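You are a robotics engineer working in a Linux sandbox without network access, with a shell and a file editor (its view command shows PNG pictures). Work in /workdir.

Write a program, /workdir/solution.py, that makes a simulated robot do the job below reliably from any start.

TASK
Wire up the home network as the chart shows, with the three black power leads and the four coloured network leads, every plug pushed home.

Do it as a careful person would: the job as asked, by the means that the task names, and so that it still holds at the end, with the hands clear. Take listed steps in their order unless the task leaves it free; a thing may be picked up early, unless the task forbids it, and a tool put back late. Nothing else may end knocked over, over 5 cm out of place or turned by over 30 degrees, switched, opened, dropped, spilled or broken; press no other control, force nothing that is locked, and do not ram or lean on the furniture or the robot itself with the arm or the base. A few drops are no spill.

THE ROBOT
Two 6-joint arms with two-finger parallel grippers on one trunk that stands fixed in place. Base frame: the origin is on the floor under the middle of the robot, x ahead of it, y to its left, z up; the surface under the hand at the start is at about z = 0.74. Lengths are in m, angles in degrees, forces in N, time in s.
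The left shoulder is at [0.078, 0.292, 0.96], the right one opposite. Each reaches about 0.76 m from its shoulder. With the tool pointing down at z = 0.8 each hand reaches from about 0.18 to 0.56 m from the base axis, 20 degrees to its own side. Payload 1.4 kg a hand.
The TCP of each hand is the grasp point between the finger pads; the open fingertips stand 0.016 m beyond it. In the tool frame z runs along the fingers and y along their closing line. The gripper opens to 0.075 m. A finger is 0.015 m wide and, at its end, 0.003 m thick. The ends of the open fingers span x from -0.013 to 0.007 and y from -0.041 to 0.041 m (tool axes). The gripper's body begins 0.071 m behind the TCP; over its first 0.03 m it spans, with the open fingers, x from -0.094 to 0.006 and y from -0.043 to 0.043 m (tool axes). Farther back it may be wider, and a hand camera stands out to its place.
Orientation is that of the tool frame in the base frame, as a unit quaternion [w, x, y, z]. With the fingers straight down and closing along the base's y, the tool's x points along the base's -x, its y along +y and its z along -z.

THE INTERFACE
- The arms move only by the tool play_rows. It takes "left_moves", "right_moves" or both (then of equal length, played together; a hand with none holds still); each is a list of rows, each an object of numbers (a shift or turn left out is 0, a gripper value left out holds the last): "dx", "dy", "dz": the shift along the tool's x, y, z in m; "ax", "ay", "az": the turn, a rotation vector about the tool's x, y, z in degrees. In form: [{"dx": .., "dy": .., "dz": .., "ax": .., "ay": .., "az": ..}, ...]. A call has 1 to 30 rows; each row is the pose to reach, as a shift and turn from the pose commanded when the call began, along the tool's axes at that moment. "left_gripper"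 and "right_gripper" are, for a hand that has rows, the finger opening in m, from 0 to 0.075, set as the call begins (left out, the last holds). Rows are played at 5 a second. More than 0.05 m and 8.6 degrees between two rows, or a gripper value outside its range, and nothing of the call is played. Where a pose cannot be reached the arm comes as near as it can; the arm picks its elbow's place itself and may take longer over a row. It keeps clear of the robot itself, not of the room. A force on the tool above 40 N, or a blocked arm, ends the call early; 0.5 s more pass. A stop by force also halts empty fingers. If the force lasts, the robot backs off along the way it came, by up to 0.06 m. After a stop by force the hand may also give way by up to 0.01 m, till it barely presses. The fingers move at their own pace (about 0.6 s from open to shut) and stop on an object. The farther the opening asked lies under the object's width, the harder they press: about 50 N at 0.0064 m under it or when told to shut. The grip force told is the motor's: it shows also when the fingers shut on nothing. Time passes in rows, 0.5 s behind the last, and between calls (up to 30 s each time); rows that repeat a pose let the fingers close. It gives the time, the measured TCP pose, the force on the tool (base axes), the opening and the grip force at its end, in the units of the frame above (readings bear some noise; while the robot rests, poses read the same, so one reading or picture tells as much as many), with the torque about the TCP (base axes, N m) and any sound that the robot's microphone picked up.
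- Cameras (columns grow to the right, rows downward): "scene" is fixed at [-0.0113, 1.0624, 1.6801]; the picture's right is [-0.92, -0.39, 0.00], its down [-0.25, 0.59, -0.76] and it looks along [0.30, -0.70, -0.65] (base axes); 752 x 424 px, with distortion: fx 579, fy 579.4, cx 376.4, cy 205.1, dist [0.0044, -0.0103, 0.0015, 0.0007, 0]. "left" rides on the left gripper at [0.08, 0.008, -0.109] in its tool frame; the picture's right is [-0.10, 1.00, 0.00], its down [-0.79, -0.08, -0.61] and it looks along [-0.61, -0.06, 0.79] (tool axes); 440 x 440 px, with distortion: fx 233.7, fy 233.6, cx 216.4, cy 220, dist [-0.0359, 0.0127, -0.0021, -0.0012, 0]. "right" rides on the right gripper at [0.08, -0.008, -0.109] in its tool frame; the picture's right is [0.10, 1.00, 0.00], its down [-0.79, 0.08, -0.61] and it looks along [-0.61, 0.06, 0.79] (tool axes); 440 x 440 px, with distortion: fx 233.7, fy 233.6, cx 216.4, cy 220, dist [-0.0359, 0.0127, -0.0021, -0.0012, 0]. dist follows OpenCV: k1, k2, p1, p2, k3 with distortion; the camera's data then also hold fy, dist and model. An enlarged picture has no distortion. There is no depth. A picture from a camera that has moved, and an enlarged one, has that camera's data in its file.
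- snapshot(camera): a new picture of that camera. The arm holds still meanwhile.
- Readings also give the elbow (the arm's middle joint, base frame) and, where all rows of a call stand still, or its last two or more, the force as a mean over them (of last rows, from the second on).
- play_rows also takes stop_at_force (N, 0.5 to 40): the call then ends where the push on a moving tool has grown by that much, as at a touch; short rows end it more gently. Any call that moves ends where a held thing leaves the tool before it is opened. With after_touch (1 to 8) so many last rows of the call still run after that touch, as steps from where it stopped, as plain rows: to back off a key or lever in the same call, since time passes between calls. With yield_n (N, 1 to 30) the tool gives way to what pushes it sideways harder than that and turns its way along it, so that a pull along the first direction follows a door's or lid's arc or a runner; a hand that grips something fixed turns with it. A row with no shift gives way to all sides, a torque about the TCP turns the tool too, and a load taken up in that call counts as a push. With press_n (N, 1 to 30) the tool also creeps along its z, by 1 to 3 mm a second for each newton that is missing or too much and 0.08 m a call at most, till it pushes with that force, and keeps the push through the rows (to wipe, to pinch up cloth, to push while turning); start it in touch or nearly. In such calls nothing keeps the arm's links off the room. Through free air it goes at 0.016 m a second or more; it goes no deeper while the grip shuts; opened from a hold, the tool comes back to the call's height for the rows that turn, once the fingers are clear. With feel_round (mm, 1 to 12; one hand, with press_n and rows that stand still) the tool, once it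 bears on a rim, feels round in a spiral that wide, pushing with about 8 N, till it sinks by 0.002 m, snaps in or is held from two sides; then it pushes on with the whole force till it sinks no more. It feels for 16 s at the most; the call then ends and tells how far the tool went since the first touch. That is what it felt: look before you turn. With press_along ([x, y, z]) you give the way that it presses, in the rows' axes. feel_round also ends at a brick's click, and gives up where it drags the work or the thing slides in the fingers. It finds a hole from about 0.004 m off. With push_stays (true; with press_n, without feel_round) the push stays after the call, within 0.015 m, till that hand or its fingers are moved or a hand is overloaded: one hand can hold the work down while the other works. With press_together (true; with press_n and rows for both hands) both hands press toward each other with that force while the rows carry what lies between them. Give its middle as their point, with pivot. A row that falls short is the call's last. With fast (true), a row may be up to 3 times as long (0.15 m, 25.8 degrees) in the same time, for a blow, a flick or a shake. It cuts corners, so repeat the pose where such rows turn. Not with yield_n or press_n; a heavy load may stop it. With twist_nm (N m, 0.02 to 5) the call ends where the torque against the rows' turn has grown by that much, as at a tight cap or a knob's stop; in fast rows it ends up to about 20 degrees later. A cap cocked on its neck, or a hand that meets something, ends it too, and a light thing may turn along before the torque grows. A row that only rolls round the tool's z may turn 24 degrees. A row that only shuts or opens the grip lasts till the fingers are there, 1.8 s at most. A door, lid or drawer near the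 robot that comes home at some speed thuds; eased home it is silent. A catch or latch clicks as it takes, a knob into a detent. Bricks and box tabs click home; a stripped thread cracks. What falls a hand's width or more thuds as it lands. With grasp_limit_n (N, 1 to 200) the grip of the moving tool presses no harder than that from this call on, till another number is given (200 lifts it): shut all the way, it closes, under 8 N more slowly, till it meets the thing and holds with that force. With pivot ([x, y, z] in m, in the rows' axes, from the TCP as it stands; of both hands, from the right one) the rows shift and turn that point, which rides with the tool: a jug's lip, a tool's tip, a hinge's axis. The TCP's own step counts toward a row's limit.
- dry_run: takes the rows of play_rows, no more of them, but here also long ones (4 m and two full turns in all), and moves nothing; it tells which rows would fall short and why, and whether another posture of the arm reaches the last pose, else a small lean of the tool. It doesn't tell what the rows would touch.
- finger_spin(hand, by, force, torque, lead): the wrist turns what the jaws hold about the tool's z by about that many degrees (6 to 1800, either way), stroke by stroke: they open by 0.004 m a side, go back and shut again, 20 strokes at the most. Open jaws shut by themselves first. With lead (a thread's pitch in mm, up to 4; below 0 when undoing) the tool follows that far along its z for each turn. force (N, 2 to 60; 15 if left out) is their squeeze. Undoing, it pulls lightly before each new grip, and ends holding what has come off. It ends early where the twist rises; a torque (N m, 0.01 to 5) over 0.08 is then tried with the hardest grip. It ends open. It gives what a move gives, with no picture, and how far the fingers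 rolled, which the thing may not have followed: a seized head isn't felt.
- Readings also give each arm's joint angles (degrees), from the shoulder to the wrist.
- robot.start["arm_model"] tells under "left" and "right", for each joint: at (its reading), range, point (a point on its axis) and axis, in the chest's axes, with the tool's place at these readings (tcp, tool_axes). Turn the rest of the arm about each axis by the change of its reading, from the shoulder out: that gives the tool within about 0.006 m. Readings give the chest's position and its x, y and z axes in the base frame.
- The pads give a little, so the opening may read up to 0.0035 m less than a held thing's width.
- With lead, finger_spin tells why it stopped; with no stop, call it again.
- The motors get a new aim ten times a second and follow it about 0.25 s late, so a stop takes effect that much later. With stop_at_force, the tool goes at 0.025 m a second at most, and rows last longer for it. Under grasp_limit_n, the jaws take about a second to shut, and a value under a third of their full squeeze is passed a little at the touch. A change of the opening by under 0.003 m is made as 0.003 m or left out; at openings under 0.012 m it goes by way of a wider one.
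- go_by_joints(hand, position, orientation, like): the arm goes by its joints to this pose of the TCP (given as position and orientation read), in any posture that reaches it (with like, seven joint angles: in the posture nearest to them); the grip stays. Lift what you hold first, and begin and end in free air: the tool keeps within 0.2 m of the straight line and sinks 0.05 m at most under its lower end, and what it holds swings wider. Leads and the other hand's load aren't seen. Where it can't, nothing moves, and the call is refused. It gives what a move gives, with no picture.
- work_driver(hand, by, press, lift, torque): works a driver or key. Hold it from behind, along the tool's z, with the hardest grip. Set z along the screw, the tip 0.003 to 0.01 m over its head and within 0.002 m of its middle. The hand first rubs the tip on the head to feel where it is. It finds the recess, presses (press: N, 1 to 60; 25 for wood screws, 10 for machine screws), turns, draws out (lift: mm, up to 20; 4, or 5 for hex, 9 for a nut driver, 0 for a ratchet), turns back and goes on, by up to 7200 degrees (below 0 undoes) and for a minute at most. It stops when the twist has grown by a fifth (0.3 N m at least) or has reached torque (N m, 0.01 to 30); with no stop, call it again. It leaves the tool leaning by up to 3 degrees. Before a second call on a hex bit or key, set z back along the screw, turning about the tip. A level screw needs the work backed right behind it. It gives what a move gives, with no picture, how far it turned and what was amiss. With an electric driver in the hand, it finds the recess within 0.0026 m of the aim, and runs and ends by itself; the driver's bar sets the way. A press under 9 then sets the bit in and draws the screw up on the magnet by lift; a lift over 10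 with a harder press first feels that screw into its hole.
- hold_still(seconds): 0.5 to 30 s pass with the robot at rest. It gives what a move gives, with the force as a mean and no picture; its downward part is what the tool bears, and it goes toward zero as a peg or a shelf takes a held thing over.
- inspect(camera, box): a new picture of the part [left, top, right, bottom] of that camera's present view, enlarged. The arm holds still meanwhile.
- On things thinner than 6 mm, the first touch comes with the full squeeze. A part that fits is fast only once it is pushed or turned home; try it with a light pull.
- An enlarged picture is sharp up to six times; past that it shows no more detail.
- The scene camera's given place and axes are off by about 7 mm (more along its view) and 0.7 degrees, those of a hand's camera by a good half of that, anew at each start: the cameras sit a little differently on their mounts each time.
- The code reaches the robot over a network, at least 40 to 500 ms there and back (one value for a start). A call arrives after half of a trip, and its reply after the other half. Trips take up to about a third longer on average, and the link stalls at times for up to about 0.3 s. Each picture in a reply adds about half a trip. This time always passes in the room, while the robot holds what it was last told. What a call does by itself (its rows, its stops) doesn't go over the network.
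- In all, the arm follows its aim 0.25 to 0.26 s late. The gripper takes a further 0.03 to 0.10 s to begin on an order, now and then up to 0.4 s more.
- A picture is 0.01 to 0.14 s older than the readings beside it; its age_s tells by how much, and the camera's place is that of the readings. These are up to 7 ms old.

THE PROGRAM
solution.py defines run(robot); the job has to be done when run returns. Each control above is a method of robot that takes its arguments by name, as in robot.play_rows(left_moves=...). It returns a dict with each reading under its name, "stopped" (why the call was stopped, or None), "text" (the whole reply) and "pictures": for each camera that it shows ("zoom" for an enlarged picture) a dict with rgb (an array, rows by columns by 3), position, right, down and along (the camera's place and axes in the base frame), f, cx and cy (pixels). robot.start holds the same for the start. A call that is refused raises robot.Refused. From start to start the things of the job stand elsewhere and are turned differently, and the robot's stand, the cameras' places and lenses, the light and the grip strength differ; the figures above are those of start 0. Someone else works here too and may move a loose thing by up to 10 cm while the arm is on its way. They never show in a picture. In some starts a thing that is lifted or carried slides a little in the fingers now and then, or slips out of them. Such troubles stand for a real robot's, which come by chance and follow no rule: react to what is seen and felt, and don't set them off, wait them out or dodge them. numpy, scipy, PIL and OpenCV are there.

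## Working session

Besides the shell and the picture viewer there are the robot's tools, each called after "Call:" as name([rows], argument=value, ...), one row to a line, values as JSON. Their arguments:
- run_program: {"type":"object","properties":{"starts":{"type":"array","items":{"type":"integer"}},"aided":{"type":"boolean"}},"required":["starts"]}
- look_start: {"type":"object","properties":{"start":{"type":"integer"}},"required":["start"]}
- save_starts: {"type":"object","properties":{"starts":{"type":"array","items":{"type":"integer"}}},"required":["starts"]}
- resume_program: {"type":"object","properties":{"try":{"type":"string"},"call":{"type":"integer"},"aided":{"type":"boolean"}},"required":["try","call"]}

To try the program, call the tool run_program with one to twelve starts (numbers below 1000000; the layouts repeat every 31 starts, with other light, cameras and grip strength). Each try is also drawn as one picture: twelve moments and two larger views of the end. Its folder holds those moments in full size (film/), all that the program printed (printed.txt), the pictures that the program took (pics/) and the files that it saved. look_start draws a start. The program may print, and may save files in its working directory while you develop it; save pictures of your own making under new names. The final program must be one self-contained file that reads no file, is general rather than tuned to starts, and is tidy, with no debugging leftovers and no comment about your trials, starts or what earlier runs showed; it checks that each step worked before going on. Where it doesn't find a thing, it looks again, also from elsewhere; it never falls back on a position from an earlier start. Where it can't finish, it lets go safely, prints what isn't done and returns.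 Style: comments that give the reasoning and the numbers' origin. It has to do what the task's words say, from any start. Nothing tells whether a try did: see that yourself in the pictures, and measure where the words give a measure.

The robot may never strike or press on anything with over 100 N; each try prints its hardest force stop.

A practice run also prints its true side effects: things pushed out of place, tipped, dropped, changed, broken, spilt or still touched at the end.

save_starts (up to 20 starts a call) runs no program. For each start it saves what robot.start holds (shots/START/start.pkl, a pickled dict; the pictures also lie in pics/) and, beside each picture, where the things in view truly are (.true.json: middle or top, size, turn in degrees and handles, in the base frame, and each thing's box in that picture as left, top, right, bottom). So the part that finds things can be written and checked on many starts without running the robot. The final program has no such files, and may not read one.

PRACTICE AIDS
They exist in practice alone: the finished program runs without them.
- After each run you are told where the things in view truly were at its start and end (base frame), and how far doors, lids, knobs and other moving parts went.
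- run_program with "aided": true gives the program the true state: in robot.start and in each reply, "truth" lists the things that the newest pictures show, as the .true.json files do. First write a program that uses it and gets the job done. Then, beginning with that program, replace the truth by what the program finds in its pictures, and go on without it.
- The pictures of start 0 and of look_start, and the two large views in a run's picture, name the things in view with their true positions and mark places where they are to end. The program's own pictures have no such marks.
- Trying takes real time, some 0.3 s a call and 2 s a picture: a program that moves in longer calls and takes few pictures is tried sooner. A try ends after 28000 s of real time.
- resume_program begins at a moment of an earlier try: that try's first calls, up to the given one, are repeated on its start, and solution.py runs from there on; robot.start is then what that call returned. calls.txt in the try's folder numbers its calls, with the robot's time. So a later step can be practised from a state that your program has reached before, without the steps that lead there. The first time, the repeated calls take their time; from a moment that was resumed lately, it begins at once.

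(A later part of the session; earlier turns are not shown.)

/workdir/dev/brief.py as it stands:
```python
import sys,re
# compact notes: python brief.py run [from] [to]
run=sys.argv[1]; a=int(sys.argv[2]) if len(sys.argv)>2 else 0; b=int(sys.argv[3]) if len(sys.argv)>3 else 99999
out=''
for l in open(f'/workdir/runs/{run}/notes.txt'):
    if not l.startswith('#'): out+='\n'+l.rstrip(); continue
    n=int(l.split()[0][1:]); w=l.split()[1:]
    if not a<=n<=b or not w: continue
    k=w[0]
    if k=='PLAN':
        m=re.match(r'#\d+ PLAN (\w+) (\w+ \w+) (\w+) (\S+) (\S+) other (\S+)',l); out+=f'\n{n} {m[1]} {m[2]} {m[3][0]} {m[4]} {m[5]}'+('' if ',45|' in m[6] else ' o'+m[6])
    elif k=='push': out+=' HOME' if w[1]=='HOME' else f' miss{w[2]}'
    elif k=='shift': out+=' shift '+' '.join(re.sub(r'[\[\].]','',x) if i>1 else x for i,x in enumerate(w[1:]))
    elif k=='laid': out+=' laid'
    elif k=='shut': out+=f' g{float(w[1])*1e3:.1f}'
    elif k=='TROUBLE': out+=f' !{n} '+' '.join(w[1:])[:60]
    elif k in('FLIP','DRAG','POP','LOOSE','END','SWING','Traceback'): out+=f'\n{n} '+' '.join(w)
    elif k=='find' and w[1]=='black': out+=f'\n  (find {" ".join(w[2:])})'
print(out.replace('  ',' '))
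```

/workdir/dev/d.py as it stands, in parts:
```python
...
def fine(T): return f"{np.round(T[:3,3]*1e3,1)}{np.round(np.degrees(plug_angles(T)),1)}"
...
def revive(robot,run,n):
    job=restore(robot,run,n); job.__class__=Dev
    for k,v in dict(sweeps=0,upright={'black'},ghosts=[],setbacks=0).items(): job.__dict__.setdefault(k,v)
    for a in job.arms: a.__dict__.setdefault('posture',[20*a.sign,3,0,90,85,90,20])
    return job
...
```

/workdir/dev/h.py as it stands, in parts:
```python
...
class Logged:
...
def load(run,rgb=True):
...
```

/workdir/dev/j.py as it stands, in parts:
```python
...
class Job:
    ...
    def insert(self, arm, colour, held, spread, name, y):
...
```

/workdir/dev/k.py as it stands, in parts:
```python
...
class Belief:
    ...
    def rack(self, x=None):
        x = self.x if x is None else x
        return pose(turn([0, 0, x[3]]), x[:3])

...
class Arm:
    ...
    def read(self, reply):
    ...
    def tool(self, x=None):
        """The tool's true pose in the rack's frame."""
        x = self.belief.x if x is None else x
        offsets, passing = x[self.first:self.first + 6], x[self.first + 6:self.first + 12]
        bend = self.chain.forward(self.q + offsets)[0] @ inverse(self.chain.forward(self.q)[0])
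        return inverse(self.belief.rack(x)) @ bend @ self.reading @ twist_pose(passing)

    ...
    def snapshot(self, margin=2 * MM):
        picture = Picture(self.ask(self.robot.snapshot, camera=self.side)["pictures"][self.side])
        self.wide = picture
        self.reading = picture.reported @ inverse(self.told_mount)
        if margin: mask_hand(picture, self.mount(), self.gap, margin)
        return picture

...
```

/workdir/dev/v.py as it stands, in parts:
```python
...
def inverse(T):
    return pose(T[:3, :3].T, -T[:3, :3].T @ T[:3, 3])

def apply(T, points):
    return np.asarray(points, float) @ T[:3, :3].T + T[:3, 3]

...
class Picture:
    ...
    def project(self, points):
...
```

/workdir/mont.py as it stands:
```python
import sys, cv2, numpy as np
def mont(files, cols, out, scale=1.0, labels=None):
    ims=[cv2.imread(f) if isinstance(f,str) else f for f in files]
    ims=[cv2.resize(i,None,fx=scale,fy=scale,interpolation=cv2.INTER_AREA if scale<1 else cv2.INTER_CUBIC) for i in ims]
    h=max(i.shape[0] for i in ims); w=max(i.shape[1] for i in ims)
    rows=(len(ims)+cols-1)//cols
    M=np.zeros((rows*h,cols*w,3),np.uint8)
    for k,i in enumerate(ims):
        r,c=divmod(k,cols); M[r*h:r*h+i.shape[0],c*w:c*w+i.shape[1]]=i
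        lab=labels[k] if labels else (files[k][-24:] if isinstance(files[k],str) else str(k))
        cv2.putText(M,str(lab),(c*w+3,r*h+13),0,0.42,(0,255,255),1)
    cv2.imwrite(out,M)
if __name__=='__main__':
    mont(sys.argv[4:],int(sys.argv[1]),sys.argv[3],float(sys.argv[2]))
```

```bash
cd /workdir/dev; sed -n 300,600p j.py
```

```text
    def sight(self, arm, colour, plug, spread, reach, rolls):
        """A lying plug's pose and covariance from an enlarged picture; also that picture and the share of the outline found in it.
        A black plug in a shadow shows little of its outline, so less is asked where a second survey has found it again."""
        picture = arm.zoom(apply(plug, PLUG_MIDDLE), 0.04)
        self.show("lying", picture, inverse(arm.camera()) @ plug, colour, spread, reach, arm.camera())  #DEV
        fitted, spread, share = fit_lying_plug(picture, inverse(arm.camera()) @ plug, colour, spread, reach, rolls)
        self.show("plug", arm, picture, colour, fitted, share)  #DEV
        if share < (0.15 if self.misses(plug) else 0.35):
            self.ghosts.append(plug)
            raise Trouble(f"a {colour} plug isn't where it was seen")
        return arm.camera() @ fitted, spread, picture, share

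    def look_down(self, lead, end):
        """Learns how a loose plug is turned, from steeply above; tells whether it lies in the open and, if it has a latch, with that up."""
        plug, spread = lying(plug_pose(apply(lead.plugs[end], PLUG_MIDDLE), *plug_angles(lead.plugs[end])[:2]))
        x, y, _ = apply(plug, PLUG_MIDDLE)
        arm = self.place_camera([tool_pose([x + ahead, y, 0.1], 0, lean) for ahead, lean in ((0.02, 10), (0, 10), (0.02, 20), (-0.02, 15), (0.04, 30), (0.01, 0))])
        if arm is None:
            return True
        keyed = lead.colour != "black"
        plug, _, picture, share = self.sight(arm, lead.colour, plug, spread + doubt(0, 7, 0, 1, 1, 0), 9 * MM, [0, -23, 23, 45] + [-45, 90] * keyed)
        level = inverse(arm.camera()) @ plug_pose(apply(plug, PLUG_MIDDLE), *plug_angles(plug)[:2])
        roll = find_latch(picture, level, lead.colour) if keyed else 0
        if keyed and roll is not None:
            fitted, _, share = fit_plug(picture, rolled(level, roll), lead.colour, spread, 2 * MM)
            lead.plugs[end] = arm.camera() @ fitted
            self.note("  latch", round(np.degrees(roll)), round(np.degrees(plug_angles(lead.plugs[end])[2])), round(share, 2))  #DEV
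        elif share > 0.6:
            lead.plugs[end] = arm.camera() @ level
        return not keyed or roll is not None and share > 0.6

    def take(self, arm, grasp):
        """Comes down on a grasp and shuts the fingers. The last 3 mm go straight down: leaning fingertips that slide on the table jam."""
        entry, over = shifted(grasp.entry, z=3 * MM), shifted(grasp.tool, z=3 * MM)
        arm.go(shifted(entry, z=0.027), grip=grasp.gap)
        arm.go(shifted(entry, z=0.011), gently=True)
        arm.settle(shifted(entry, z=0.011), (3, 1.5, 3), 3)
        arm.go(entry, over, step=0.008, gently=True)
        arm.settle(over, (1.5, 1.2, 3), 3)
        arm.settle(grasp.tool, (3, 2.5, 0.7), 5)
        arm.grip(0)
        arm.grip(0)
        self.note("shut", arm.gap, np.round(arm.miss(grasp.tool)[3:] / MM, 1), arm.force)  #DEV

    def pick(self, lead, end, port, arm, grasp):
        """Takes a plug; gives its pose in the tool's frame and the covariance of that."""
        colour, (plug, spread) = lead.colour, lying(lead.plugs[end])
        self.use(arm).travel(shifted(grasp.tool, z=0.09), grip=0.04)
        for height in (0.09, 0.035):
            if height < 0.09:
                arm.go(shifted(grasp.tool, z=height), grip=grasp.gap)
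            arm.see_rack([arm.snapshot()], self.rack_edges())
            rolls = [0, -23, 23, 45] if colour == "black" else [0]
            plug, spread, _, _ = self.sight(arm, colour, plug, spread + doubt(2, 0.5, 0.5, 0.6, 0.6, 0.4), height / 12, rolls)
            lead.plugs[end] = plug
            cost, _, grasp = self.best_grasp(lead, end, port, [arm])
            if grasp is None:
                raise Trouble("no grasp fits the plug as it lies")
        self.note("grasp", round(cost, 2), grasp.gap, grasp.slide, grasp.price)  #DEV
        self.take(arm, grasp)
        if arm.gap < 6 * MM:
            self.ghosts.append(plug)
        # The pads sink in by 1.2 mm. A square power plug that lay on an edge may be held across its corners.
        askew = colour == "black" and abs(np.sin(2 * plug_angles(plug)[2])) > 0.4 and 12 * MM < arm.gap < 15.8 * MM
        if not askew and abs(arm.gap - (10.8 if colour == "black" else 12.8) * MM) > 1.2 * MM:
            raise Trouble("the fingers didn't shut on the plug's sides")
        # The pads centre the plug and turn it square to them.
        held = inverse(arm.tool()) @ plug
        axis = unit(held[:3, 0] * [1, 0, 1])
        held = squared(pose(np.c_[axis, axis, axis], apply(held, PLUG_MIDDLE) * [1, 0, 1] - PLUG_MIDDLE[0] * axis))
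        if in_mouth(plug):
            arm.go(shifted(arm.tool(), -0.025), step=0.005)
            arm.sounds.clear()
        lead.plugs[end] = shifted(plug, -0.025)
        now = shifted(arm.tool() @ held, -0.01, 0, 0.03)
        arm.go(now @ inverse(held), pose(now[:3, :3], [min(now[0, 3], -0.06), now[1, 3], 0.08]) @ inverse(held))
        return rolled(held, np.pi / 4 * askew), doubt(1 + 9 * askew, 4, 1, 2.5, 0.5, 1)

    def measure(self, arm, colour, held, spread, y):
        """The held plug's pose and covariance anew. Nose down it stands out against the table; the rack is as dark as a black plug."""
        for x, z, pitch in ((-0.13, 0.075, -0.55), (-0.1, 0.08, -0.5), (-0.16, 0.09, -0.35), (-0.06, 0.055, 0)):
            target = plug_pose(np.array([x, y, z]), 0, pitch) @ inverse(squared(held))
            if arm.reaches(target):
                arm.go(target)
                picture = arm.zoom(apply(arm.tool() @ held, PLUG_MIDDLE), 0.04)
                self.show("held", picture, inverse(arm.mount()) @ held, colour, spread, arm.mount())  #DEV
                fitted, narrowed, share = fit_held_plug(picture, inverse(arm.mount()) @ held, colour, spread)
                self.show("plug", arm, picture, colour, fitted, share)  #DEV
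                if share > 0.65:
                    return arm.mount() @ fitted, narrowed
        raise Trouble(f"the {colour} plug doesn't sit in the fingers as it should")

    def push(self, arm, held, port, nose):
        """Pushes the plug in with a growing force, and tells whether it snapped home; else it is drawn out again."""
        def at(x):
            return shifted(port, x) @ inverse(held)
        arm.settle(at(-nose - 0.002), (1.2, 0.6, 0.6), 8)
        arm.sounds = [sound for sound in arm.sounds if "snap" not in sound]
        command = arm.reading_for(arm.tool())
        trail = []  #DEV
        for x, force in ((5 * MM - nose, 0), (-0.4 * nose, 4), (-MM, 8), (MM, 12), (3 * MM, 16), (5 * MM, 20), (6 * MM, 24), (7 * MM, 28), (8 * MM, 32)):
            pushing = arm.loaded(at(x), held[:3, 3], force)
            arm.play([inverse(command) @ pushing] * 3)
            command, depth = pushing, (arm.tool() @ held)[0, 3] + nose
            trail.append(np.round(((arm.tool() @ held)[:3, 3] - port[:3, 3]) / MM, 1).tolist())  #DEV
            # The arm's flex reads as up to 0.35 mm a newton; a nose that has come no farther than that stands on the rim.
            if arm.heard("snap") or force >= 12 and depth < force * 0.35 * MM:
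                break
        home = arm.heard("snap")
        self.note("push", "HOME" if home else "failed", force, trail[2:4], trail[-1], arm.force)  #DEV
        ease = ((2, 0.6), (2, 0.3), (2, 0), (2, 0)) if home else ((-2, 0.6), (-6, 0.3), (-12, 0), (-20, 0))
        arm.play([inverse(command) @ arm.loaded(at(x * MM), held[:3, 3], share * force) for x, share in ease])
        if not home:
            arm.go(at(-0.03), at(-0.055))
        return home

    def insert(self, arm, colour, held, spread, name, y):
        port, nose = port_pose(name), nose_length(colour)
        for dy, dz in AIMS:
            held, spread = self.measure(arm, colour, held, spread, y)
            aim, square = shifted(port, 0, dy, dz), squared(held)
            home = aim @ inverse(square)
            if intrusion(shifted(home, -4 * MM), arm.gap, rack_spots([])).any() or not arm.reaches(shifted(home, 0.01)):
                raise Trouble(f"the {colour} plug has slid too far in the fingers")
            arm.go(*(shifted(aim, x, 0, z) @ inverse(square) for x, z in ((-0.065, 0.03), (-0.05, 0.005), (-nose - 0.005, 0))))
            arm.see_rack([arm.snapshot(), arm.zoom(port[:3, 3], 0.075)], self.rack_edges())
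            if self.push(arm, square, aim, nose):
                return
        raise Trouble(f"the plug won't go into {name}")

    def put_down(self, arm, lead, end, port):
        """Lays a held plug where it can be taken again."""
        places = self.free_places(lead, end, port, rack_spots(self.filled()), self.obstacles(lead, end, 0, -45))
        back = shifted(arm.tool(), min(0, -0.07 - arm.tool()[0, 3]))
        for _, plug in places:
            down = shifted(plug @ hold(35, 0.02), z=3 * MM)
            path = [back, shifted(back, z=max(0, 0.08 - back[2, 3])), shifted(down, z=0.06), shifted(down, z=0.025), down]
            if arm.reaches(*path):
                return arm.set_down(path)

    def let_go(self, arm):
        arm.grip(max(arm.gap, 0.024))
        here = arm.tool()
        back = 0.03 * (here[0, 3] > -0.06)
        arm.go(shifted(here, -back / 6, 0, 0.03), shifted(here, -back, 0, max(0.06, TRAVEL_Z - here[2, 3])))

    def plug_in(self, lead, end, port, arm, grasp):
        held, spread = self.pick(lead, end, port, arm, grasp)
        try:
            # The plug is measured where its cable is slack.
            anchor = lead.plugs[1 - end][1, 3] if any(lead.ports) else PORTS[port]
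            self.insert(arm, lead.colour, held, spread, port, np.clip(PORTS[port], anchor - 0.15, anchor + 0.15))
        except Trouble:
            if arm.gap > 6 * MM:
                self.put_down(arm, lead, end, port)
            raise
        lead.plugs[end], lead.ports[end] = port_pose(port), port
        self.ghosts, self.shifts, self.setbacks = [], 0, 0

    def carry_cable(self, arm, grasp, path):
        self.use(arm).travel(shifted(grasp.tool, z=0.05), grip=grasp.gap)
        arm.see_rack([arm.snapshot()], self.rack_edges())
        self.take(arm, grasp)
        if not 1.2 * MM < arm.gap < 5.5 * MM:
            raise Trouble("the fingers didn't shut on the cable")
        arm.set_down(path)
        self.note("laid", arm.gap)  #DEV

    def check_ports(self, popped):
        """Looks whether the plugs are still home; if one was heard to come out, the farthest out counts as loose in any case."""
        looks = []
        for name in sorted(self.filled(), key=lambda name: PORTS[name] * -self.out.sign):
            lead, port = next(lead for lead in self.leads if name in lead.ports), port_pose(name)
            arm = self.place_camera([tool_pose([-0.05, PORTS[name], 0.14], 0, lean) for lean in (25, 35)])
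            if arm is None:
                continue
            picture, T = arm.zoom(apply(port, PLUG_MIDDLE), 0.04), inverse(arm.camera())
            fitted, _, share = max((fit_plug(picture, T @ rolled(port, roll), lead.colour, doubt(3, 1, 1, 4, 0.7, 0.5), 6 * MM)
                                    for roll in ((0, np.pi / 4) if lead.colour == "black" else (0,))), key=lambda fit: fit[2])
            empty = align([picture], port_edges(name), T, np.diag([1e6] * 3 + [3e5] * 3), apply(T, port[:3, 3]), [5, 3])[2]
            plug = shifted(port, -0.05) if empty > 0.75 and share < 0.5 else arm.camera() @ fitted
            self.show("plug", arm, picture, lead.colour, fitted, share)  #DEV
            self.note("port", name, np.round((inverse(T @ port) @ fitted)[:3, 3] / MM, 1), round(share, 2), "empty", round(empty, 2))  #DEV
            looks.append((plug[0, 3], share, lead, lead.ports.index(name), plug))
        for rank, (x, share, lead, end, plug) in enumerate(sorted(looks, key=lambda look: look[0])):
            if x < -0.03 or x < -3 * MM and share > 0.6 or popped and rank == 0:
                self.note("LOOSE", lead.ports[end])  #DEV
                lead.plugs[end], lead.ports[end] = plug, None
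                self.forget_all()

    def disturb(self, lead, y):
        """A lead is about to be taken towards y; the loose ones that it may drag along have to be looked at again, too."""
        low, high = lead.span()
        low, high = min(low, y - 0.06), max(high, y + 0.06)
        spans = [(low, high)] + [(a, b) for a, b in (other.span() for other in self.leads if not all(other.ports)) if a < high and b > low]
        self.forget(min(a for a, _ in spans) - 0.02, max(b for _, b in spans) + 0.02)

    def covers(self, upper, lower):
        """Whether one lead lies on another: where they cross, it is higher or its colour shows better."""
        a, b, views = upper.spots()[:, :3], lower.spots()[:, :3], list(self.views.values())
        i, j = np.nonzero(norm(a[:, None, :2] - b[:, :2]) < 2.5 * MM)
        return len(i) > 0 and (evidence(views, upper.colour, a[i]) - evidence(views, lower.colour, b[j]) + (a[i, 2] - b[j, 2]) / 0.02).mean() > 0

    def plan(self):
        """The next thing to do, as the lead, its port, the arm, the grasp and either the plug's end or the poses to carry the cable through.
        A lead that is half in comes first, unless it keeps failing. Leads that lie upside down are turned early, while there is room."""
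        loose = sorted((lead for lead in self.leads if not any(lead.ports)), key=lambda lead: lead.plugs[0][1, 3] * -self.out.sign)
        for lead in self.leads:
            if lead.ports.count(None) == 1 and not (loose and self.setbacks > 8):
                end = lead.ports.index(None)
                link = next(link for link in LINKS if lead.ports[1 - end] in link)
                return self.plan_plug(lead, end, next(port for port in link[1:] if port not in lead.ports))
        inverted = [lead for lead in loose if lead.colour not in self.upright and not any(self.look_down(lead, end) for end in (0, 1))]
        ready, covering = [lead for lead in loose if lead not in inverted], []
        self.upright.update(lead.colour for lead in ready)
        for lead in inverted:
            # A lead that lies on top would be thrown over, so it is plugged in first.
            on_top = [other for other in ready if self.covers(other, lead)]
            covering += on_top
            cost, arm, grasp, path = (None,) * 4 if on_top else self.best_flip(lead)
            if not on_top and grasp is None:
                cost, arm, grasp, path = self.best_drag(lead)
                self.note("DRAG")  #DEV
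            self.note("FLIP", lead.colour, [other.colour for other in on_top], *([round(cost, 2), arm.side, np.round(grasp.tool[:3, 3] / MM), np.round(path[-1][:3, 3] / MM)] if arm else []))  #DEV
            if grasp:
                return lead, None, None, arm, grasp, path
        return self.plan_plug(*self.choose(covering or ready))

    def plan_plug(self, lead, end, port):
        cost, arm, grasp = self.best_grasp(lead, end, port)
        beside = 0
        if cost < 2 + 0.4 * self.shifts and not in_mouth(lead.plugs[end]):
            upright = self.look_down(lead, end)
            cost, arm, grasp = self.best_grasp(lead, end, port)
            if not upright:
                # The cable's twist rolls a plug upright only on one side of its partner; the two sides are tried in turn.
                cost += 2
                beside = any(lead.ports) * np.sign(PORTS[port] - lead.plugs[1 - end][1, 3]) * (-1) ** self.shifts
        self.note("PLAN", lead.colour, port, arm and arm.side, round(cost, 2), lead.plugs[end], "other", lead.plugs[1 - end])  #DEV
        if cost > 0.6 + 0.4 * self.shifts and not in_mouth(lead.plugs[end]):
            shift = self.best_shift(lead, end, port, beside)
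            self.note("shift", round(shift[0], 2), *([shift[1].side, np.round(shift[2].tool[:3, 3] / MM), round(shift[2].price, 2), np.round(shift[3][-1][:3, 3] / MM)] if shift[1] else []))  #DEV
            if shift[0] < cost + 0.5:
                self.shifts += 1
                return lead, end, port, *shift[1:]
        if grasp is None:
            raise Trouble(f"the {lead.colour} plug for {port} lies out of reach")
        return lead, end, port, arm, grasp, None

    def step(self):
        """Looks, and then plugs one plug in or lays one lead better."""
        self.survey()
        if not self.find():
            self.forget_all()
            self.survey()
            self.find()
        lead, end, port, arm, grasp, path = self.plan()
        self.disturb(lead, path[-1][1, 3] if path else PORTS[port])
        try:
            if path:
                self.carry_cable(arm, grasp, path)
            else:
                self.plug_in(lead, end, port, arm, grasp)
        except Trouble:
            self.failures.append(grasp.tool[:3, 3])
            raise
        finally:
            self.let_go(arm)

    def work(self):
        """Goes on till all plugs are seen to be home, or till nothing has come of many steps."""
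        for _ in range(STEPS):
            try:
                popped = any(arm.heard("pop") for arm in self.arms)
                if popped or len(self.filled()) == 2 * len(LINKS):
                    if popped: self.note("POP")  #DEV
                    for arm in self.arms:
                        arm.sounds.clear()
                    self.check_ports(popped)
                if len(self.filled()) == 2 * len(LINKS) or self.setbacks > 12:
                    return
                self.setbacks += 1
                self.survey(); self.show("checkpoint")  #DEV
                self.step()
            except Trouble as trouble:
                self.note("TROUBLE", str(trouble)[:90])  #DEV
                self.park(self.out)
                self.forget_all()
```

Call:
run_program(starts=[30])

```text
start 30: the program ran to its end; ended at 3437 s after 2312 calls; force stops 1, the hardest at 47 N; side effects: none; picture: runs/028_start30/film.png
truly, at the start (base frame, m): network lead middle [0.375, 0.434, 0.743]; network plug middle [0.482, 0.423, 0.746], turned -111.0 degrees; network plug middle [0.463, 0.372, 0.746], turned -111.0 degrees; power lead middle [0.326, 0.253, 0.743]; power plug middle [0.433, 0.259, 0.746], turned -101.0 degrees; power plug middle [0.423, 0.206, 0.746], turned -101.0 degrees; power lead middle [0.358, 0.171, 0.743]; power plug middle [0.465, 0.167, 0.746], turned -107.0 degrees; power plug middle [0.45, 0.115, 0.746], turned -107.0 degrees; network lead middle [0.344, 0.02, 0.744]; network plug middle [0.445, 0.056, 0.746], turned -85.0 degrees; network plug middle [0.452, 0.003, 0.746], turned -85.0 degrees; power lead middle [0.263, -0.013, 0.743]; power plug middle [0.357, 0.037, 0.746], turned -77.0 degrees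; power plug middle [0.37, -0.016, 0.746], turned -77.0 degrees; network lead middle [0.351, -0.226, 0.743]
truly, at the end (base frame, m): network lead middle [0.399, 0.27, 0.77]; network plug middle [0.496, 0.342, 0.785], turned -90.0 degrees; network plug middle [0.496, 0.201, 0.785], turned -90.0 degrees; power lead middle [0.381, 0.12, 0.757]; power plug middle [0.353, 0.271, 0.746], turned -68.0 degrees; power plug middle [0.495, 0.026, 0.785], turned 87.0 degrees; power lead middle [0.43, 0.168, 0.775]; power plug middle [0.494, 0.301, 0.784], turned -87.0 degrees; power plug middle [0.495, 0.064, 0.785], turned 89.0 degrees; network lead middle [0.423, 0.013, 0.774]; network plug middle [0.496, 0.119, 0.785], turned -90.0 degrees; network plug middle [0.497, -0.107, 0.785], turned -90.0 degrees; power lead middle [0.395, -0.042, 0.764]; power plug middle [0.495, -0.012, 0.785], turned -90.0 degrees; power plug middle [0.495, -0.069, 0.785], turned -90.0 degrees; network lead middle [0.399, -0.213, 0.766]
END 14 TROUBLE 16 POP 2 LOOSE 5 laid 5 failed 2
```

```bash
cd /workdir; python dev/brief.py 028_start30 | cut -c1-220 | head -170
```

```text
88 blue switch 2 r 0.0 (-69,-177,5|30,-0) o(-44,-224,6|29,-1) g12.5 HOME
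129 blue wall LOFT r 0.0 (-43,-251,5|-25,1) g12.9 HOME
176 yellow router LAN2 l 0.0 (-51,28,6|6,0) o(-45,-26,6|5,1) g12.5 HOME
222 yellow switch 1 N inf (-129,-22,10|-72,0) shift 0.36 left -146 29 21 006 -108 -12 18 g3.0 laid
252 yellow switch 1 r 0.0 (-55,-36,4|-27,-7) g12.9 HOME
302 black switch 5V r 0.0 (-124,-44,6|13,-1) o(-135,15,6|14,-0) g10.9 HOME
349 black backup 5V r 0.12 (-135,22,7|66,-1) g10.6 HOME
393 black router 12V l 0.0 (-61,229,8|-11,5) o(-73,176,6|-10,-0) g10.6 HOME
440 black backup 12V l 0.01 (-62,168,6|-11,-1) g10.6 HOME
487 green switch 3 r 0.0 (-151,-312,6|40,0) o(-118,-355,6|41,-1) g12.5 HOME
529 green wall STUDY r 0.0 (-110,-348,7|-62,1) g12.9 HOME
572 black modem 9V l 0.0 (-34,138,5|-17,-9) o(-46,87,6|-12,0) g10.9 HOME
617 black backup 9V N inf (-12,81,6|-8,-1) shift 0.61 left -98 101 18 018 -140 196 18 g2.0 laid !637 stopped in row 5 (left hand): the force on the tool passed i
638 POP
672 LOOSE backup 12V
672 LOOSE router LAN2
 (find [] 0)
 (find [] 0)
722 yellow router LAN2 l 0.0 (-3,91,45|-4,0) g12.9 HOME
 (find [] 0)
 (find [] 0) !797 a black plug isn't where it was seen
 (find [] 0)
 (find [] 0) !851 a black plug isn't where it was seen
 (find [] 0)
 (find [] 0) !905 a black plug isn't where it was seen
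 (find [] 0)
 (find [] 0) !959 a black plug isn't where it was seen
 (find [] 0)
 (find [] 0) !1013 a black plug isn't where it was seen
 (find [] 0)
 (find [] 0) !1067 a black plug isn't where it was seen
 (find [] 0)
 (find [] 0) !1121 a black plug isn't where it was seen
 (find [(0.89), (0.99)] 0.06)
 (find [] 0) !1175 a black plug isn't where it was seen
 (find [] 0)
 (find [] 0)
1229 red router WAN l 0.0 (-33,341,6|-21,-0) o(-15,392,6|-21,0) g12.5 HOME
 (find [(1.08), (1.44)] 0.11)
1276 red modem LAN l 0.0 (-137,305,7|51,1) g12.9 HOME
 (find [] 0)
 (find [] 0)
1349 black backup 12V l 0.0 (-72,128,6|-27,-1) g10.9 HOME
 (find [(0.54)] 0.54)
 (find [] 0)
1416 black backup 9V l 9.93 (-72,42,24|-73,-1) shift 4.14 left -78 126 19 032 -204 209 19 !1424 stopped in row 4 (left hand): the force on the tool changed 
 (find [] 0)
 (find [] 0)
1475 black backup 9V l 8.41 (-72,42,24|-73,-1) shift 1.31 left -78 142 19 099 -180 177 19 g10.9 !1489 the fingers didn't shut on the cable
 (find [] 0)
 (find [(1.16)] 0.07)
1540 black backup 9V r 6.29 (-80,142,18|95,0) shift 5.63 left -76 98 27 00 -200 205 18 g0.7 !1553 the fingers didn't shut on the cable
 (find [] 0)
 (find [(1.08)] 0.05)
1604 black backup 9V N inf (-76,130,8|100,3) shift 9.84 left -79 68 27 047 -188 266 19 g2.0 laid
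1621 POP
1661 LOOSE router LAN2
1661 LOOSE backup 12V
1661 LOOSE switch 1
 (find [] 0)
 (find [] 0) !1715 a black plug isn't where it was seen
 (find [] 0)
 (find [] 0) !1769 a black plug isn't where it was seen
 (find [] 0)
 (find [] 0) !1823 a black plug isn't where it was seen
 (find [] 0)
 (find [] 0) !1877 a black plug isn't where it was seen
 (find [] 0)
 (find [] 0)
1928 yellow switch 1 r 0.0 (-6,-134,45|-5,-1) o(-84,20,6|-34,-2) g12.9 HOME
 (find [] 0)
 (find [(1.11), (1.29)] 0.02)
2004 yellow router LAN2 l 0.0 (-88,6,6|-33,-1) g12.9 miss32 miss32 HOME
 (find [(1.09), (1.29)] 0.04)
 (find [] 0)
2113 black backup 12V l 2.18 (-156,320,6|-12,1) shift 0.55 left -206 318 18 005 -208 200 18 g1.7 laid
 (find [(0.73), (1.36)] 0.09)
 (find [(0.68), (1.32)] 0.2)
2166 black backup 12V l 0.18 (-106,166,9|-18,10) g10.9 HOME
 (find [(0.86)] 0.25)
2214 black backup 9V l 0.84 (-127,51,9|-89,8) shift 0.87 left -130 145 29 018 -220 217 18 g3.0 laid
 (find [(1.37)] 0.03)
 (find [(1.42)] 0.04)
2266 black backup 9V l 0.09 (-110,150,7|-54,1) g10.9 HOME
2312 END 14 2513 443
```

View /workdir/runs/028_start30/film.png

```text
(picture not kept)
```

```bash
cd /workdir; ls runs/028_start30/top_* | tr '\n' ' '; rm -f tmp/a.png; cat dev/tops.py; sed -n '/#5[3-9][0-9]\|#6[0-9][0-9]/p' runs/028_start30/notes.txt | cut -c1-200
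```

```text
runs/028_start30/top_0072.jpg runs/028_start30/top_0126.jpg runs/028_start30/top_0172.jpg runs/028_start30/top_0222.jpg runs/028_start30/top_0249.jpg runs/028_start30/top_0299.jpg runs/028_start30/top_0346.jpg runs/028_start30/top_0389.jpg runs/028_start30/top_0437.jpg runs/028_start30/top_0483.jpg runs/028_start30/top_0526.jpg runs/028_start30/top_0568.jpg runs/028_start30/top_0617.jpg runs/028_start30/top_0697.jpg runs/028_start30/top_0722.jpg runs/028_start30/top_0769.jpg runs/028_start30/top_0794.jpg runs/028_start30/top_0823.jpg runs/028_start30/top_0848.jpg runs/028_start30/top_0877.jpg runs/028_start30/top_0902.jpg runs/028_start30/top_0931.jpg runs/028_start30/top_0956.jpg runs/028_start30/top_0985.jpg runs/028_start30/top_1010.jpg runs/028_start30/top_1039.jpg runs/028_start30/top_1064.jpg runs/028_start30/top_1093.jpg runs/028_start30/top_1118.jpg runs/028_start30/top_1147.jpg runs/028_start30/top_1172.jpg runs/028_start30/top_1201.jpg runs/028_start30/top_1226.jpg runs/028_start30/top_1273.jpg runs/028_start30/top_1320.jpg runs/028_start30/top_1346.jpg runs/028_start30/top_1391.jpg runs/028_start30/top_1416.jpg runs/028_start30/top_1450.jpg runs/028_start30/top_1475.jpg runs/028_start30/top_1515.jpg runs/028_start30/top_1540.jpg runs/028_start30/top_1579.jpg runs/028_start30/top_1604.jpg runs/028_start30/top_1686.jpg runs/028_start30/top_1711.jpg runs/028_start30/top_1741.jpg runs/028_start30/top_1766.jpg runs/028_start30/top_1795.jpg runs/028_start30/top_1820.jpg runs/028_start30/top_1849.jpg runs/028_start30/top_1874.jpg runs/028_start30/top_1903.jpg runs/028_start30/top_1928.jpg runs/028_start30/top_1976.jpg runs/028_start30/top_2001.jpg runs/028_start30/top_2088.jpg runs/028_start30/top_2113.jpg runs/028_start30/top_2137.jpg runs/028_start30/top_2162.jpg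 runs/028_start30/top_2211.jpg runs/028_start30/top_2237.jpg runs/028_start30/top_2263.jpg runs/028_start30/top_2311.jpg import cv2,sys,glob
sys.path.insert(0,'/workdir')
from mont import mont
# tops.py ymax ymin cols scale run:n,n,... 
a,b=480-int(sys.argv[1]),480-int(sys.argv[2]); ims=[];ls=[]
for arg in sys.argv[5:]:
    run,ns=arg.split(':'); have=sorted(int(f[-8:-4]) for f in glob.glob(f'/workdir/runs/{run}/top_*'))
    for n in map(int,ns.split(',')):
        k=max([h for h in have if h<=n] or have[:1]); ims.append(cv2.imread(f'/workdir/runs/{run}/top_{k:04d}.jpg')[:320,a:b]); ls.append(f'{run[9:]}:{k}')
mont(ims,int(sys.argv[3]),'/workdir/tmp/a.png',float(sys.argv[4]),ls)
#532   plug [-109.8 -350.6    6.8][-60.8  -0.1   1.7] hand [ -0.6  -0.2 -89.8][ 1.4 -1.3  1.8] 0.97
#535   plug [-110.  -350.8    7.3][-61.   -0.2   1.4] hand [ -1.3   0.1 -36.6][ 0.3 -0.9  1.3] 0.94
#535 grasp 0.0 0.028 0.0 0.0
#541 shut 0.0129 [ 1.1 -0.2  0.3] [-1.6 -1.1  0.7]
#544   plug [-116.7 -273.    69.9][ -1.7 -26.3  -0.7] hand [-0.7 -0.1  0.5][-0.9  4.8  0.3] 0.76
#559 push HOME 28 [[-2.3, -0.8, 1.6], [-0.5, -0.9, 2.2]] [7.7, -1.2, 3.9] [-23.9  -3.   -1.9]
#572   plug [-34.3 137.8   5.3][-17.2  -8.8   1. ] hand [ 21.1  -2.9 -72.6][-17.   14.9   8.4] 0.65
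#572 PLAN black modem 9V left 0.0 (-34,138,5|-17,-9) other (-46,87,6|-12,0)
#575   plug [-30.7 136.1   7.5][-16.5  -2.4  -1.2] hand [ 19.   -3.1 -82.2][-0.1  7.2 -1.4] 0.66
#578   plug [-30.  136.4   6.4][-16.4  -1.8  -0.4] hand [  1.9   0.3 -38.4][ 0.4  0.2 -0.4] 0.74
#578 grasp 0.0 0.028 0.0 0.0
#584 shut 0.0109 [1.8 0.5 1.3] [-1.6  0.5  1.1]
#587   plug [-117.3  270.1   69.9][  0.8 -29.6  -0.9] hand [-0.3  0.2 -0.7][-0.   1.4 -0.5] 0.98
#604 push HOME 20 [[-2.9, 1.1, 0.9], [-0.6, 1.0, 1.5]] [5.8, 0.5, 2.8] [-11.8  -0.4  -4.9]
#617 PLAN black backup 9V None inf (-12,81,6|-8,-1) other (0,273,45|0,-0)
#617 shift 0.61 left [-98. 101.  18.] 0.18 [-140.  196.   18.]
#632 shut 0.002 [ 1.8  1.5 -0. ] [2.1 0.5 6.1]
#634 laid 0.002
#637 TROUBLE stopped in row 5 (left hand): the force on the tool passed its limit at 47 N (the readings
#638 POP
#641   plug [  1.  273.3  44.9][ 0.8 -0.2 -0.9] hand [ 47.4  -0.3 -68.8][ 1.3 10.1 -1.5] 0.88
#641 port modem 9V [ 1.   0.3 -0.1] 0.88 empty 0.17
#644   plug [  8.  212.1  45.2][-0.   0.  -0.1] hand [ 54.6   0.3 -71.7][0.1 9.9 0.1] 0.08
#644 port router 12V [8.  0.1 0.2] 0.08 empty 0.58
#647   plug [-3.1 90.9 44.9][-4.2  0.1  3.6] hand [ 43.4   2.5 -70.7][-4.3 10.1  4.5] 0.83
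#647 port router LAN2 [-3.1  0.9 -0.1] 0.83 empty 0.36
#650   plug [-1.9 -2.6 45. ][ 0.1 -0.  44.5] hand [ 42.2  -0.  -73.2][ 0.2  9.7 44.5] 0.1
#650 port backup 12V [-1.9  0.4  0. ] 0.1 empty 1.0
#653   plug [  0.4 -41.   44.9][ 1.2 -0.2 -0.2] hand [ 46.1  -0.9 -72.8][ 0.8 10.  -0.4] 0.76
#653 port backup 5V [ 0.4  0.  -0.1] 0.76 empty 0.17
#656   plug [  2.9 -98.2  45.1][0.8 0.1 0.2] hand [ 49.7  -0.3 -71.1][ 1.  10.4 -0.2] 0.31
#656 port switch 5V [ 2.9 -0.2  0.1] 0.31 empty 0.14
#660   plug [  -0.1 -135.2   45. ][-2.  -0.2  0.2] hand [ 50.2   0.3 -71.2][-2.6 10.1  0.7] 0.78
#660 port switch 1 [-0.1  0.8  0. ] 0.78 empty 0.31
#663   plug [   0.4 -174.2   45. ][0.4 0.2 0.2] hand [ 44.9  -0.9 -71.3][ 0.7 10.   0.5] 0.74
#663 port switch 2 [ 0.4 -0.2 -0. ] 0.74 empty 0.35
#666   plug [   0.5 -212.6   45.2][0.6 0.6 1.5] hand [ 44.9   0.5 -72.7][ 0.9 10.6  1.1] 0.82
#666 port switch 3 [ 0.5 -0.6  0.2] 0.82 empty 0.34
#669   plug [   0.3 -272.    44.7][ 1.3 -0.6 -0.3] hand [ 45.9  -0.8 -71.7][ 1.3  9.5 -0.8] 0.88
#669 port wall STUDY [ 0.3 -1.  -0.3] 0.88 empty 0.34
#672   plug [   0.2 -314.    44.8][ 0.1 -0.2  2. ] hand [ 44.8  -1.6 -73.6][0.3 9.5 2. ] 0.82
#672 port wall LOFT [ 0.2 -1.  -0.2] 0.82 empty 0.29
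#672 LOOSE backup 12V
#672 LOOSE router LAN2
#697 find yellow [(1.38)] 0.2
#697 find black [] 0
```

```bash
cd /workdir; python dev/tops.py 440 -200 2 1 028_start30:72,389,437,568,617,697
```

```text
(no output)
```

View /workdir/tmp/a.png

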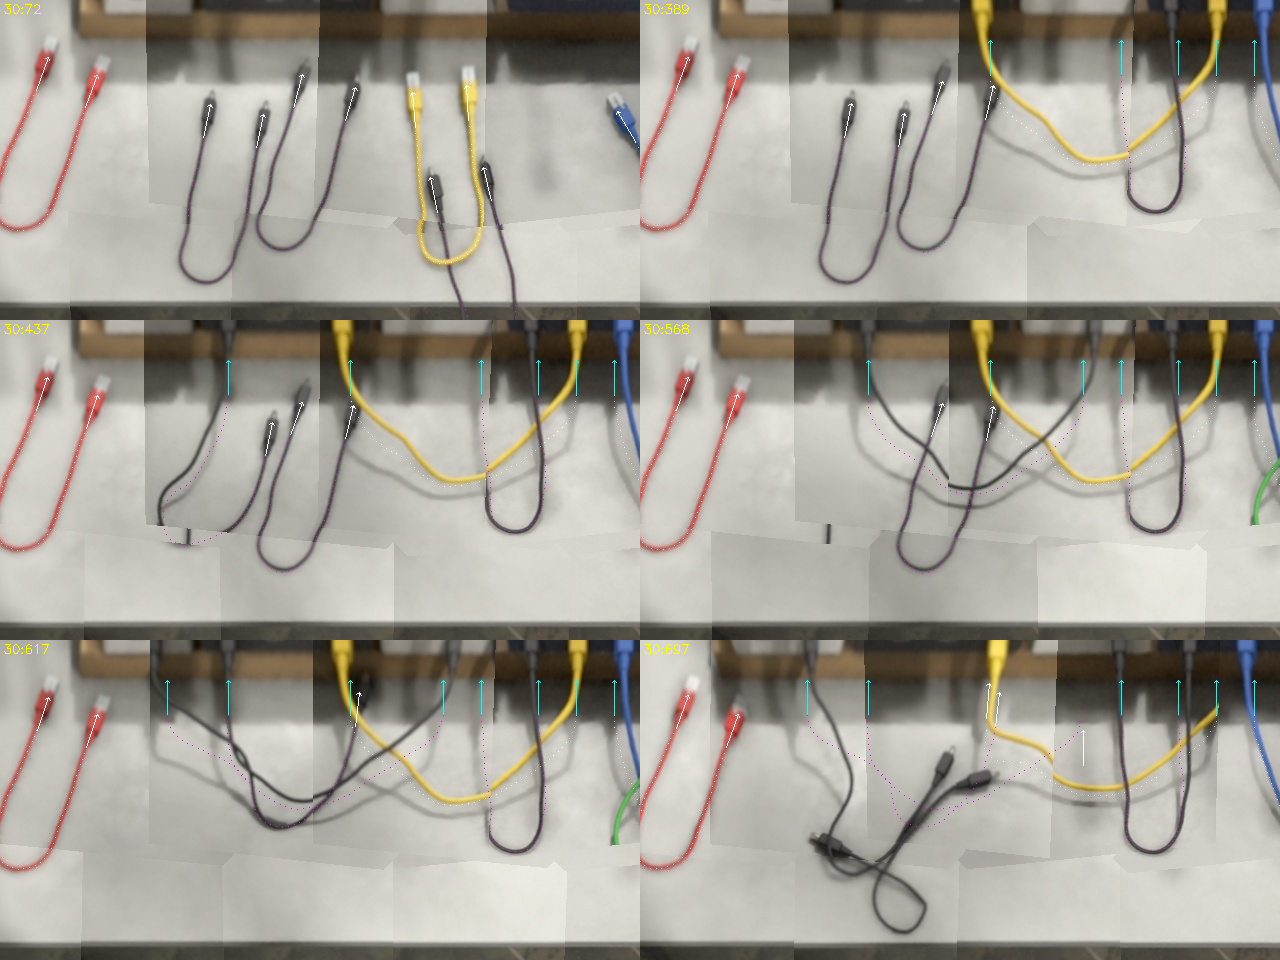

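```bash
cd /workdir; sed -n '630,640p' runs/028_start30/calls.txt | cut -c1-330; cat dev/e8.py; cat dev/h.py
```

```text
630 877.6 s play_rows
631 879.0 s play_rows
632 880.2 s play_rows
633 884.3 s play_rows
634 886.7 s play_rows
635 892.6 s play_rows
636 894.0 s play_rows
637 895.5 s play_rows
638 898.7 s play_rows
639 902.3 s play_rows
640 902.4 s snapshot
import d,os,json
def run(robot):
    cfg=json.load(open('/workdir/dev/resume.json')); s=os.getcwd().split('start')[-1]
    run,n,steps,d.SCENE=cfg[s]
    d.run(robot,resume=(run,n),steps=steps)
"""Development harness: logs every call, simple absolute moves."""
import numpy as np, time, os, sys, pickle, json, cv2
from scipy.spatial.transform import Rotation as Rot
def q2R(q): return Rot.from_quat([q[1],q[2],q[3],q[0]]).as_matrix()
DOWN=np.diag([-1.,1.,-1.])
def toolR(yaw,pitch=0.,roll=0.):
    return Rot.from_euler('ZXY',[yaw,roll,-pitch],degrees=True).as_matrix()@DOWN
class Logged:
    def __init__(s,robot):
        s._r=robot; s.Refused=robot.Refused; s.start=robot.start; s._f=open('log.pkl','wb'); s._seen=set(os.listdir('pics')) if os.path.isdir('pics') else set(); s.n=0
        s._dump('start',{},robot.start,sorted(s._seen))
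    def _dump(s,name,kw,r,files):
        r=dict(r)
        if r.get('pictures'):
            P={}
            for c,p in r['pictures'].items():
                p={k:v for k,v in p.items() if k!='rgb'}
                f=[x for x in files if x.endswith(c+'.png')]
                p['file']=f[-1] if f else None
                P[c]=p
            r['pictures']=P
        pickle.dump((name,kw,r),s._f); s._f.flush()
    def __getattr__(s,name):
        def call(**kw):
            try: r=getattr(s._r,name)(**kw)
            except s.Refused as e:
                s._dump(name,kw,{'refused':str(e)},[]); raise
            s.n+=1
            now=set(os.listdir('pics')); new=sorted(now-s._seen); s._seen=now
            s._dump(name,kw,r,new); return r
        return call
def load(run,rgb=True):
    L=[]
    with open(f'{run}/log.pkl','rb') as f:
        while True:
            try: L.append(pickle.load(f))
            except EOFError: break
    if rgb:
        for n,kw,r in L:
            for c,p in (r.get('pictures') or {}).items():
                if p['file']: p['rgb']=cv2.imread(f"{run}/pics/{p['file']}")[...,::-1].copy()
    return L
class Arms:
    def __init__(s,robot):
        s.r=robot; st=robot.start; s.last=st
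        s.cmd={h:(np.array(st[h+'_position']),q2R(st[h+'_orientation'])) for h in ('left','right')}
    def move(s,h,p,R=None,step=0.03,hold=0,show=True,**kw):
        p0,R0=s.cmd[h]
        if R is None: R=R0
        d=R0.T@(np.array(p)-p0); rv=Rot.from_matrix(R0.T@R).as_rotvec(degrees=True)
        n=int(max(np.ceil(np.linalg.norm(d)/step),np.ceil(np.linalg.norm(rv)/7),1))
        rows=[dict(zip(('dx','dy','dz','ax','ay','az'),map(float,np.r_[d,rv]*(k+1)/n))) for k in range(n)]
        rows+=[rows[-1]]*hold
        if 'grip' in kw: kw[h+'_gripper']=kw.pop('grip')
        r=s.r.play_rows(**{h+'_moves':rows},**kw); s.last=r
        s.cmd[h]=(np.array(p,float),R)
        if show: s.show(h,r,'move')
        return r
    def show(s,h,r,tag=''):
        p,R=s.cmd[h]
        e=np.array(r[h+'_position'])-p; er=Rot.from_matrix(q2R(r[h+'_orientation'])@R.T).as_rotvec(degrees=True)
        extra=[l for l in r['text'].split('\n') if not l.startswith(('left_','right_','clock','chest')) and 'joints allow' not in l]
        print(f"#{getattr(s.r,'n','')} t{r['clock']} {tag} {h} cmd {np.round(p,4)} err {np.round(e*1e3,1)} {np.round(er,1)} F {r[h+'_force']} gap {r[h+'_finger_gap']} {r[h+'_finger_force']} {r['stopped']} {extra}")
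class _P(pickle.Pickler):
    def persistent_id(s,o): return 'robot' if isinstance(o,Logged) else None
def checkpoint(robot,obj,tag=''):
    with open(f'ck_{robot.n:04d}.pkl','wb') as f: _P(f).dump(obj)

def restore(robot,run,n):
    class U(pickle.Unpickler):
        def persistent_load(s,i): return robot
    if robot is not None: robot.n=n
    return U(open(f'/workdir/runs/{run}/ck_{n:04d}.pkl','rb')).load()
```

```bash
cd /workdir; cat > dev/e10.py <<'E'
from d import *
from h import load
def run(robot):
    robot=Logged(robot); L=load('/workdir/runs/028_start30',False)
    job=revive(robot,'028_start30',617); arm=job.arms[0]
    sc=Picture(robot.snapshot(camera='scene')['pictures']['scene'])
    def pic(tag):
        at=arm.tool()[:3,3]; Lc=apply(inverse(sc.reported)@job.belief.rack(),at); c=sc.project(Lc); r=50
        a=robot.inspect(camera='scene',box=[int(c[0]-r),int(c[1]-r),int(c[0]+r),int(c[1]+r)])['pictures']['zoom']['rgb']
        b=robot.snapshot(camera='left')['pictures']['left']['rgb']
        cv2.imwrite(f'x_{tag}.jpg',np.hstack([cv2.resize(a,(440,440)),b])[...,::-1])
    arm.read(robot.start); pic('632')
    for n in range(633,638):
        name,kw,r=L[n]
        if n==637:
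            rows=kw['left_moves']; print(rows)
        rep=getattr(robot,name)(**kw); arm.read(rep); print(n,fine(arm.tool()),arm.force,arm.gap,rep['stopped'],rep.get('heard')); pic(str(n))
E
cat > solution.py <<'E'
import sys
sys.path.insert(0,"/workdir/dev")
from e10 import run
E
cd dev; python -c "
from h import load
L=load('/workdir/runs/028_start30',False)
for n in range(628,640):
    name,kw,r=L[n]; print(n,name,{k:(len(v) if isinstance(v,list) else v) for k,v in kw.items()},r.get('left_position'),r.get('left_force'),r.get('left_finger_gap'),r.get('heard'),r.get('clock'))
"
```

```text
628 play_rows {'left_moves': 2} [0.4041, 0.124, 0.7569] [-0.4, 0.1, 4.4] 0.0182 None 875.6
629 play_rows {'left_moves': 2} [0.4041, 0.1243, 0.7568] [-1.8, 0.8, 5.4] 0.0182 None 876.6
630 play_rows {'left_moves': 2} [0.404, 0.1238, 0.7567] [-1.6, 0.9, 5.1] 0.0182 None 877.6
631 play_rows {'left_moves': 3, 'left_gripper': 0.0} [0.4052, 0.1258, 0.7561] [1.9, 0.6, 6.6] 0.002 None 879.0
632 play_rows {'left_moves': 3, 'left_gripper': 0.0} [0.4052, 0.1258, 0.7561] [2.1, 0.5, 6.1] 0.002 None 880.2
633 play_rows {'left_moves': 18} [0.3871, 0.2001, 0.7754] [4.9, -6.7, 2.3] 0.002 None 884.3
634 play_rows {'left_moves': 4, 'stop_at_force': 20} [0.3808, 0.2097, 0.7565] [7.9, -9.7, 5.9] 0.002 None 886.7
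635 play_rows {'left_moves': 3, 'left_gripper': 0.024} [0.3745, 0.2206, 0.7561] [7.0, -5.7, 4.1] 0.0165 None 892.6
636 play_rows {'left_moves': 4} [0.3812, 0.2144, 0.8415] [7.7, -4.5, -4.4] 0.0211 None 894.0
637 play_rows {'left_moves': 8, 'left_gripper': 0.075} [0.4037, 0.2262, 0.8981] [1.2, -0.8, 0.3] 0.0475 pop, pop 895.5
638 play_rows {'left_moves': 13} [0.2795, 0.4339, 0.9887] [-0.6, 0.0, -0.8] 0.0234 None 898.7
639 play_rows {'left_moves': 13, 'left_gripper': 0.075} [0.4496, 0.3028, 0.8807] [-2.7, -0.7, 0.0] 0.0746 None 902.3
```

Call:
resume_program(try="028_start30", call=632)

```text
start 30: the program ran to its end; ended at 895 s after 18 calls; force stops 1, the hardest at 46 N; side effects: none; picture: runs/029_start30/film.png
truly, at the start (base frame, m): network lead middle [0.375, 0.434, 0.743]; network plug middle [0.482, 0.423, 0.746], turned -111.0 degrees; network plug middle [0.463, 0.372, 0.746], turned -111.0 degrees; power lead middle [0.326, 0.253, 0.743]; power plug middle [0.433, 0.259, 0.746], turned -101.0 degrees; power plug middle [0.423, 0.206, 0.746], turned -101.0 degrees; power lead middle [0.358, 0.171, 0.743]; power plug middle [0.465, 0.167, 0.746], turned -107.0 degrees; power plug middle [0.45, 0.115, 0.746], turned -107.0 degrees; network lead middle [0.344, 0.02, 0.744]; network plug middle [0.445, 0.056, 0.746], turned -85.0 degrees; network plug middle [0.452, 0.003, 0.746], turned -85.0 degrees; power lead middle [0.263, -0.013, 0.743]; power plug middle [0.357, 0.037, 0.746], turned -77.0 degrees; power plug middle [0.37, -0.016, 0.746], turned -77.0 degrees; network lead middle [0.351, -0.226, 0.743]
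truly, at the end (base frame, m): network lead middle [0.375, 0.434, 0.743]; network plug middle [0.482, 0.423, 0.746], turned -111.0 degrees; network plug middle [0.463, 0.372, 0.746], turned -111.0 degrees; power lead middle [0.376, 0.382, 0.746]; power plug middle [0.412, 0.221, 0.746], turned 26.0 degrees; power plug middle [0.443, 0.541, 0.746], turned 133.0 degrees; power lead middle [0.369, 0.266, 0.753]; power plug middle [0.495, 0.302, 0.785], turned -89.0 degrees; power plug middle [0.399, 0.17, 0.746], turned -129.0 degrees; network lead middle [0.418, 0.013, 0.769]; network plug middle [0.493, 0.12, 0.784], turned -95.0 degrees; network plug middle [0.496, -0.106, 0.785], turned -93.0 degrees; power lead middle [0.394, -0.044, 0.765]; power plug middle [0.495, -0.012, 0.785], turned -89.0 degrees; power plug middle [0.495, -0.069, 0.785], turned -90.0 degrees; network lead middle [0.399, -0.213, 0.766]
633 [-116.2  174.3   36.5][ 154.3   -7.  -177.5] [ 4.6 -6.5  2. ] 0.002 None None
634 [-122.   183.4   18.4][ 154.6   -6.2 -178. ] [  8.1 -11.1   5.6] 0.002 None None
635 [-128.6  192.    17.9][ 154.9   -3.7 -179.5] [ 7.  -7.3  3.2] 0.0208 None None
636 [-120.4  188.4  103. ][154.4  -1.8 179.3] [ 7.2 -4.7 -5.5] 0.0208 None None
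[{'dx': -0.0004318903005549046, 'dy': 0.00017171432919782514, 'dz': -0.007081033332036357, 'ax': 0.002239054023447043, 'ay': -0.0008343253386366542, 'az': 1.931923274197442e-05}, {'dx': 0.024682578771776154, 'dy': 0.008281406807058023, 'dz': -0.028802919446265673, 'ax': -0.3426940635123503, 'ay': -0.5384078539369176, 'az': -5.11045127766741}, {'dx': 0.04989075691307954, 'dy': 0.016406432314374775, 'dz': -0.05055752113237566, 'ax': -0.7089946933634883, 'ay': -1.0742381399775915, 'az': -10.218005929034788}, {'dx': 0.07520447942642336, 'dy': 0.024541771103266385, 'dz': -0.07233763078604494, 'ax': -1.1008922675823378, 'ay': -1.606080908683093, 'az': -15.321969244913864}, {'dx': 0.10063569751372758, 'dy': 0.0326794652322025, 'dz': -0.0941343625664286, 'ax': -1.5234316190710193, 'ay': -2.1303394384787113, 'az': -20.421495889987167}, {'dx': 0.1261951116666738, 'dy': 0.04080665418984064, 'dz': -0.11593918901507227, 'ax': -1.9821132265463992, 'ay': -2.6414502539113727, 'az': -25.51557561806254}, {'dx': 0.1261951116666738, 'dy': 0.04080665418984064, 'dz': -0.11593918901507227, 'ax': -1.9821132265463992, 'ay': -2.6414502539113727, 'az': -25.51557561806254}, {'dx': 0.1261951116666738, 'dy': 0.04080665418984064, 'dz': -0.11593918901507227, 'ax': -1.9821132265463992, 'ay': -2.6414502539113727, 'az': -25.51557561806254}]
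637 [-95.7 197.9 157.7][ 165.9  -16.6 -178.6] [-1.7  0.2 -0.4] 0.0238 stopped in row 5 (left hand): the force on the tool passed its limit at 46 N (the readings are from after the stop); the commanded pose is now the measured one pop, pop, thud
```

```bash
cd /workdir; rm -f tmp/a.png; python mont.py 2 0.75 tmp/a.png runs/029_start30/x_*.jpg
```

```text
(no output)
```

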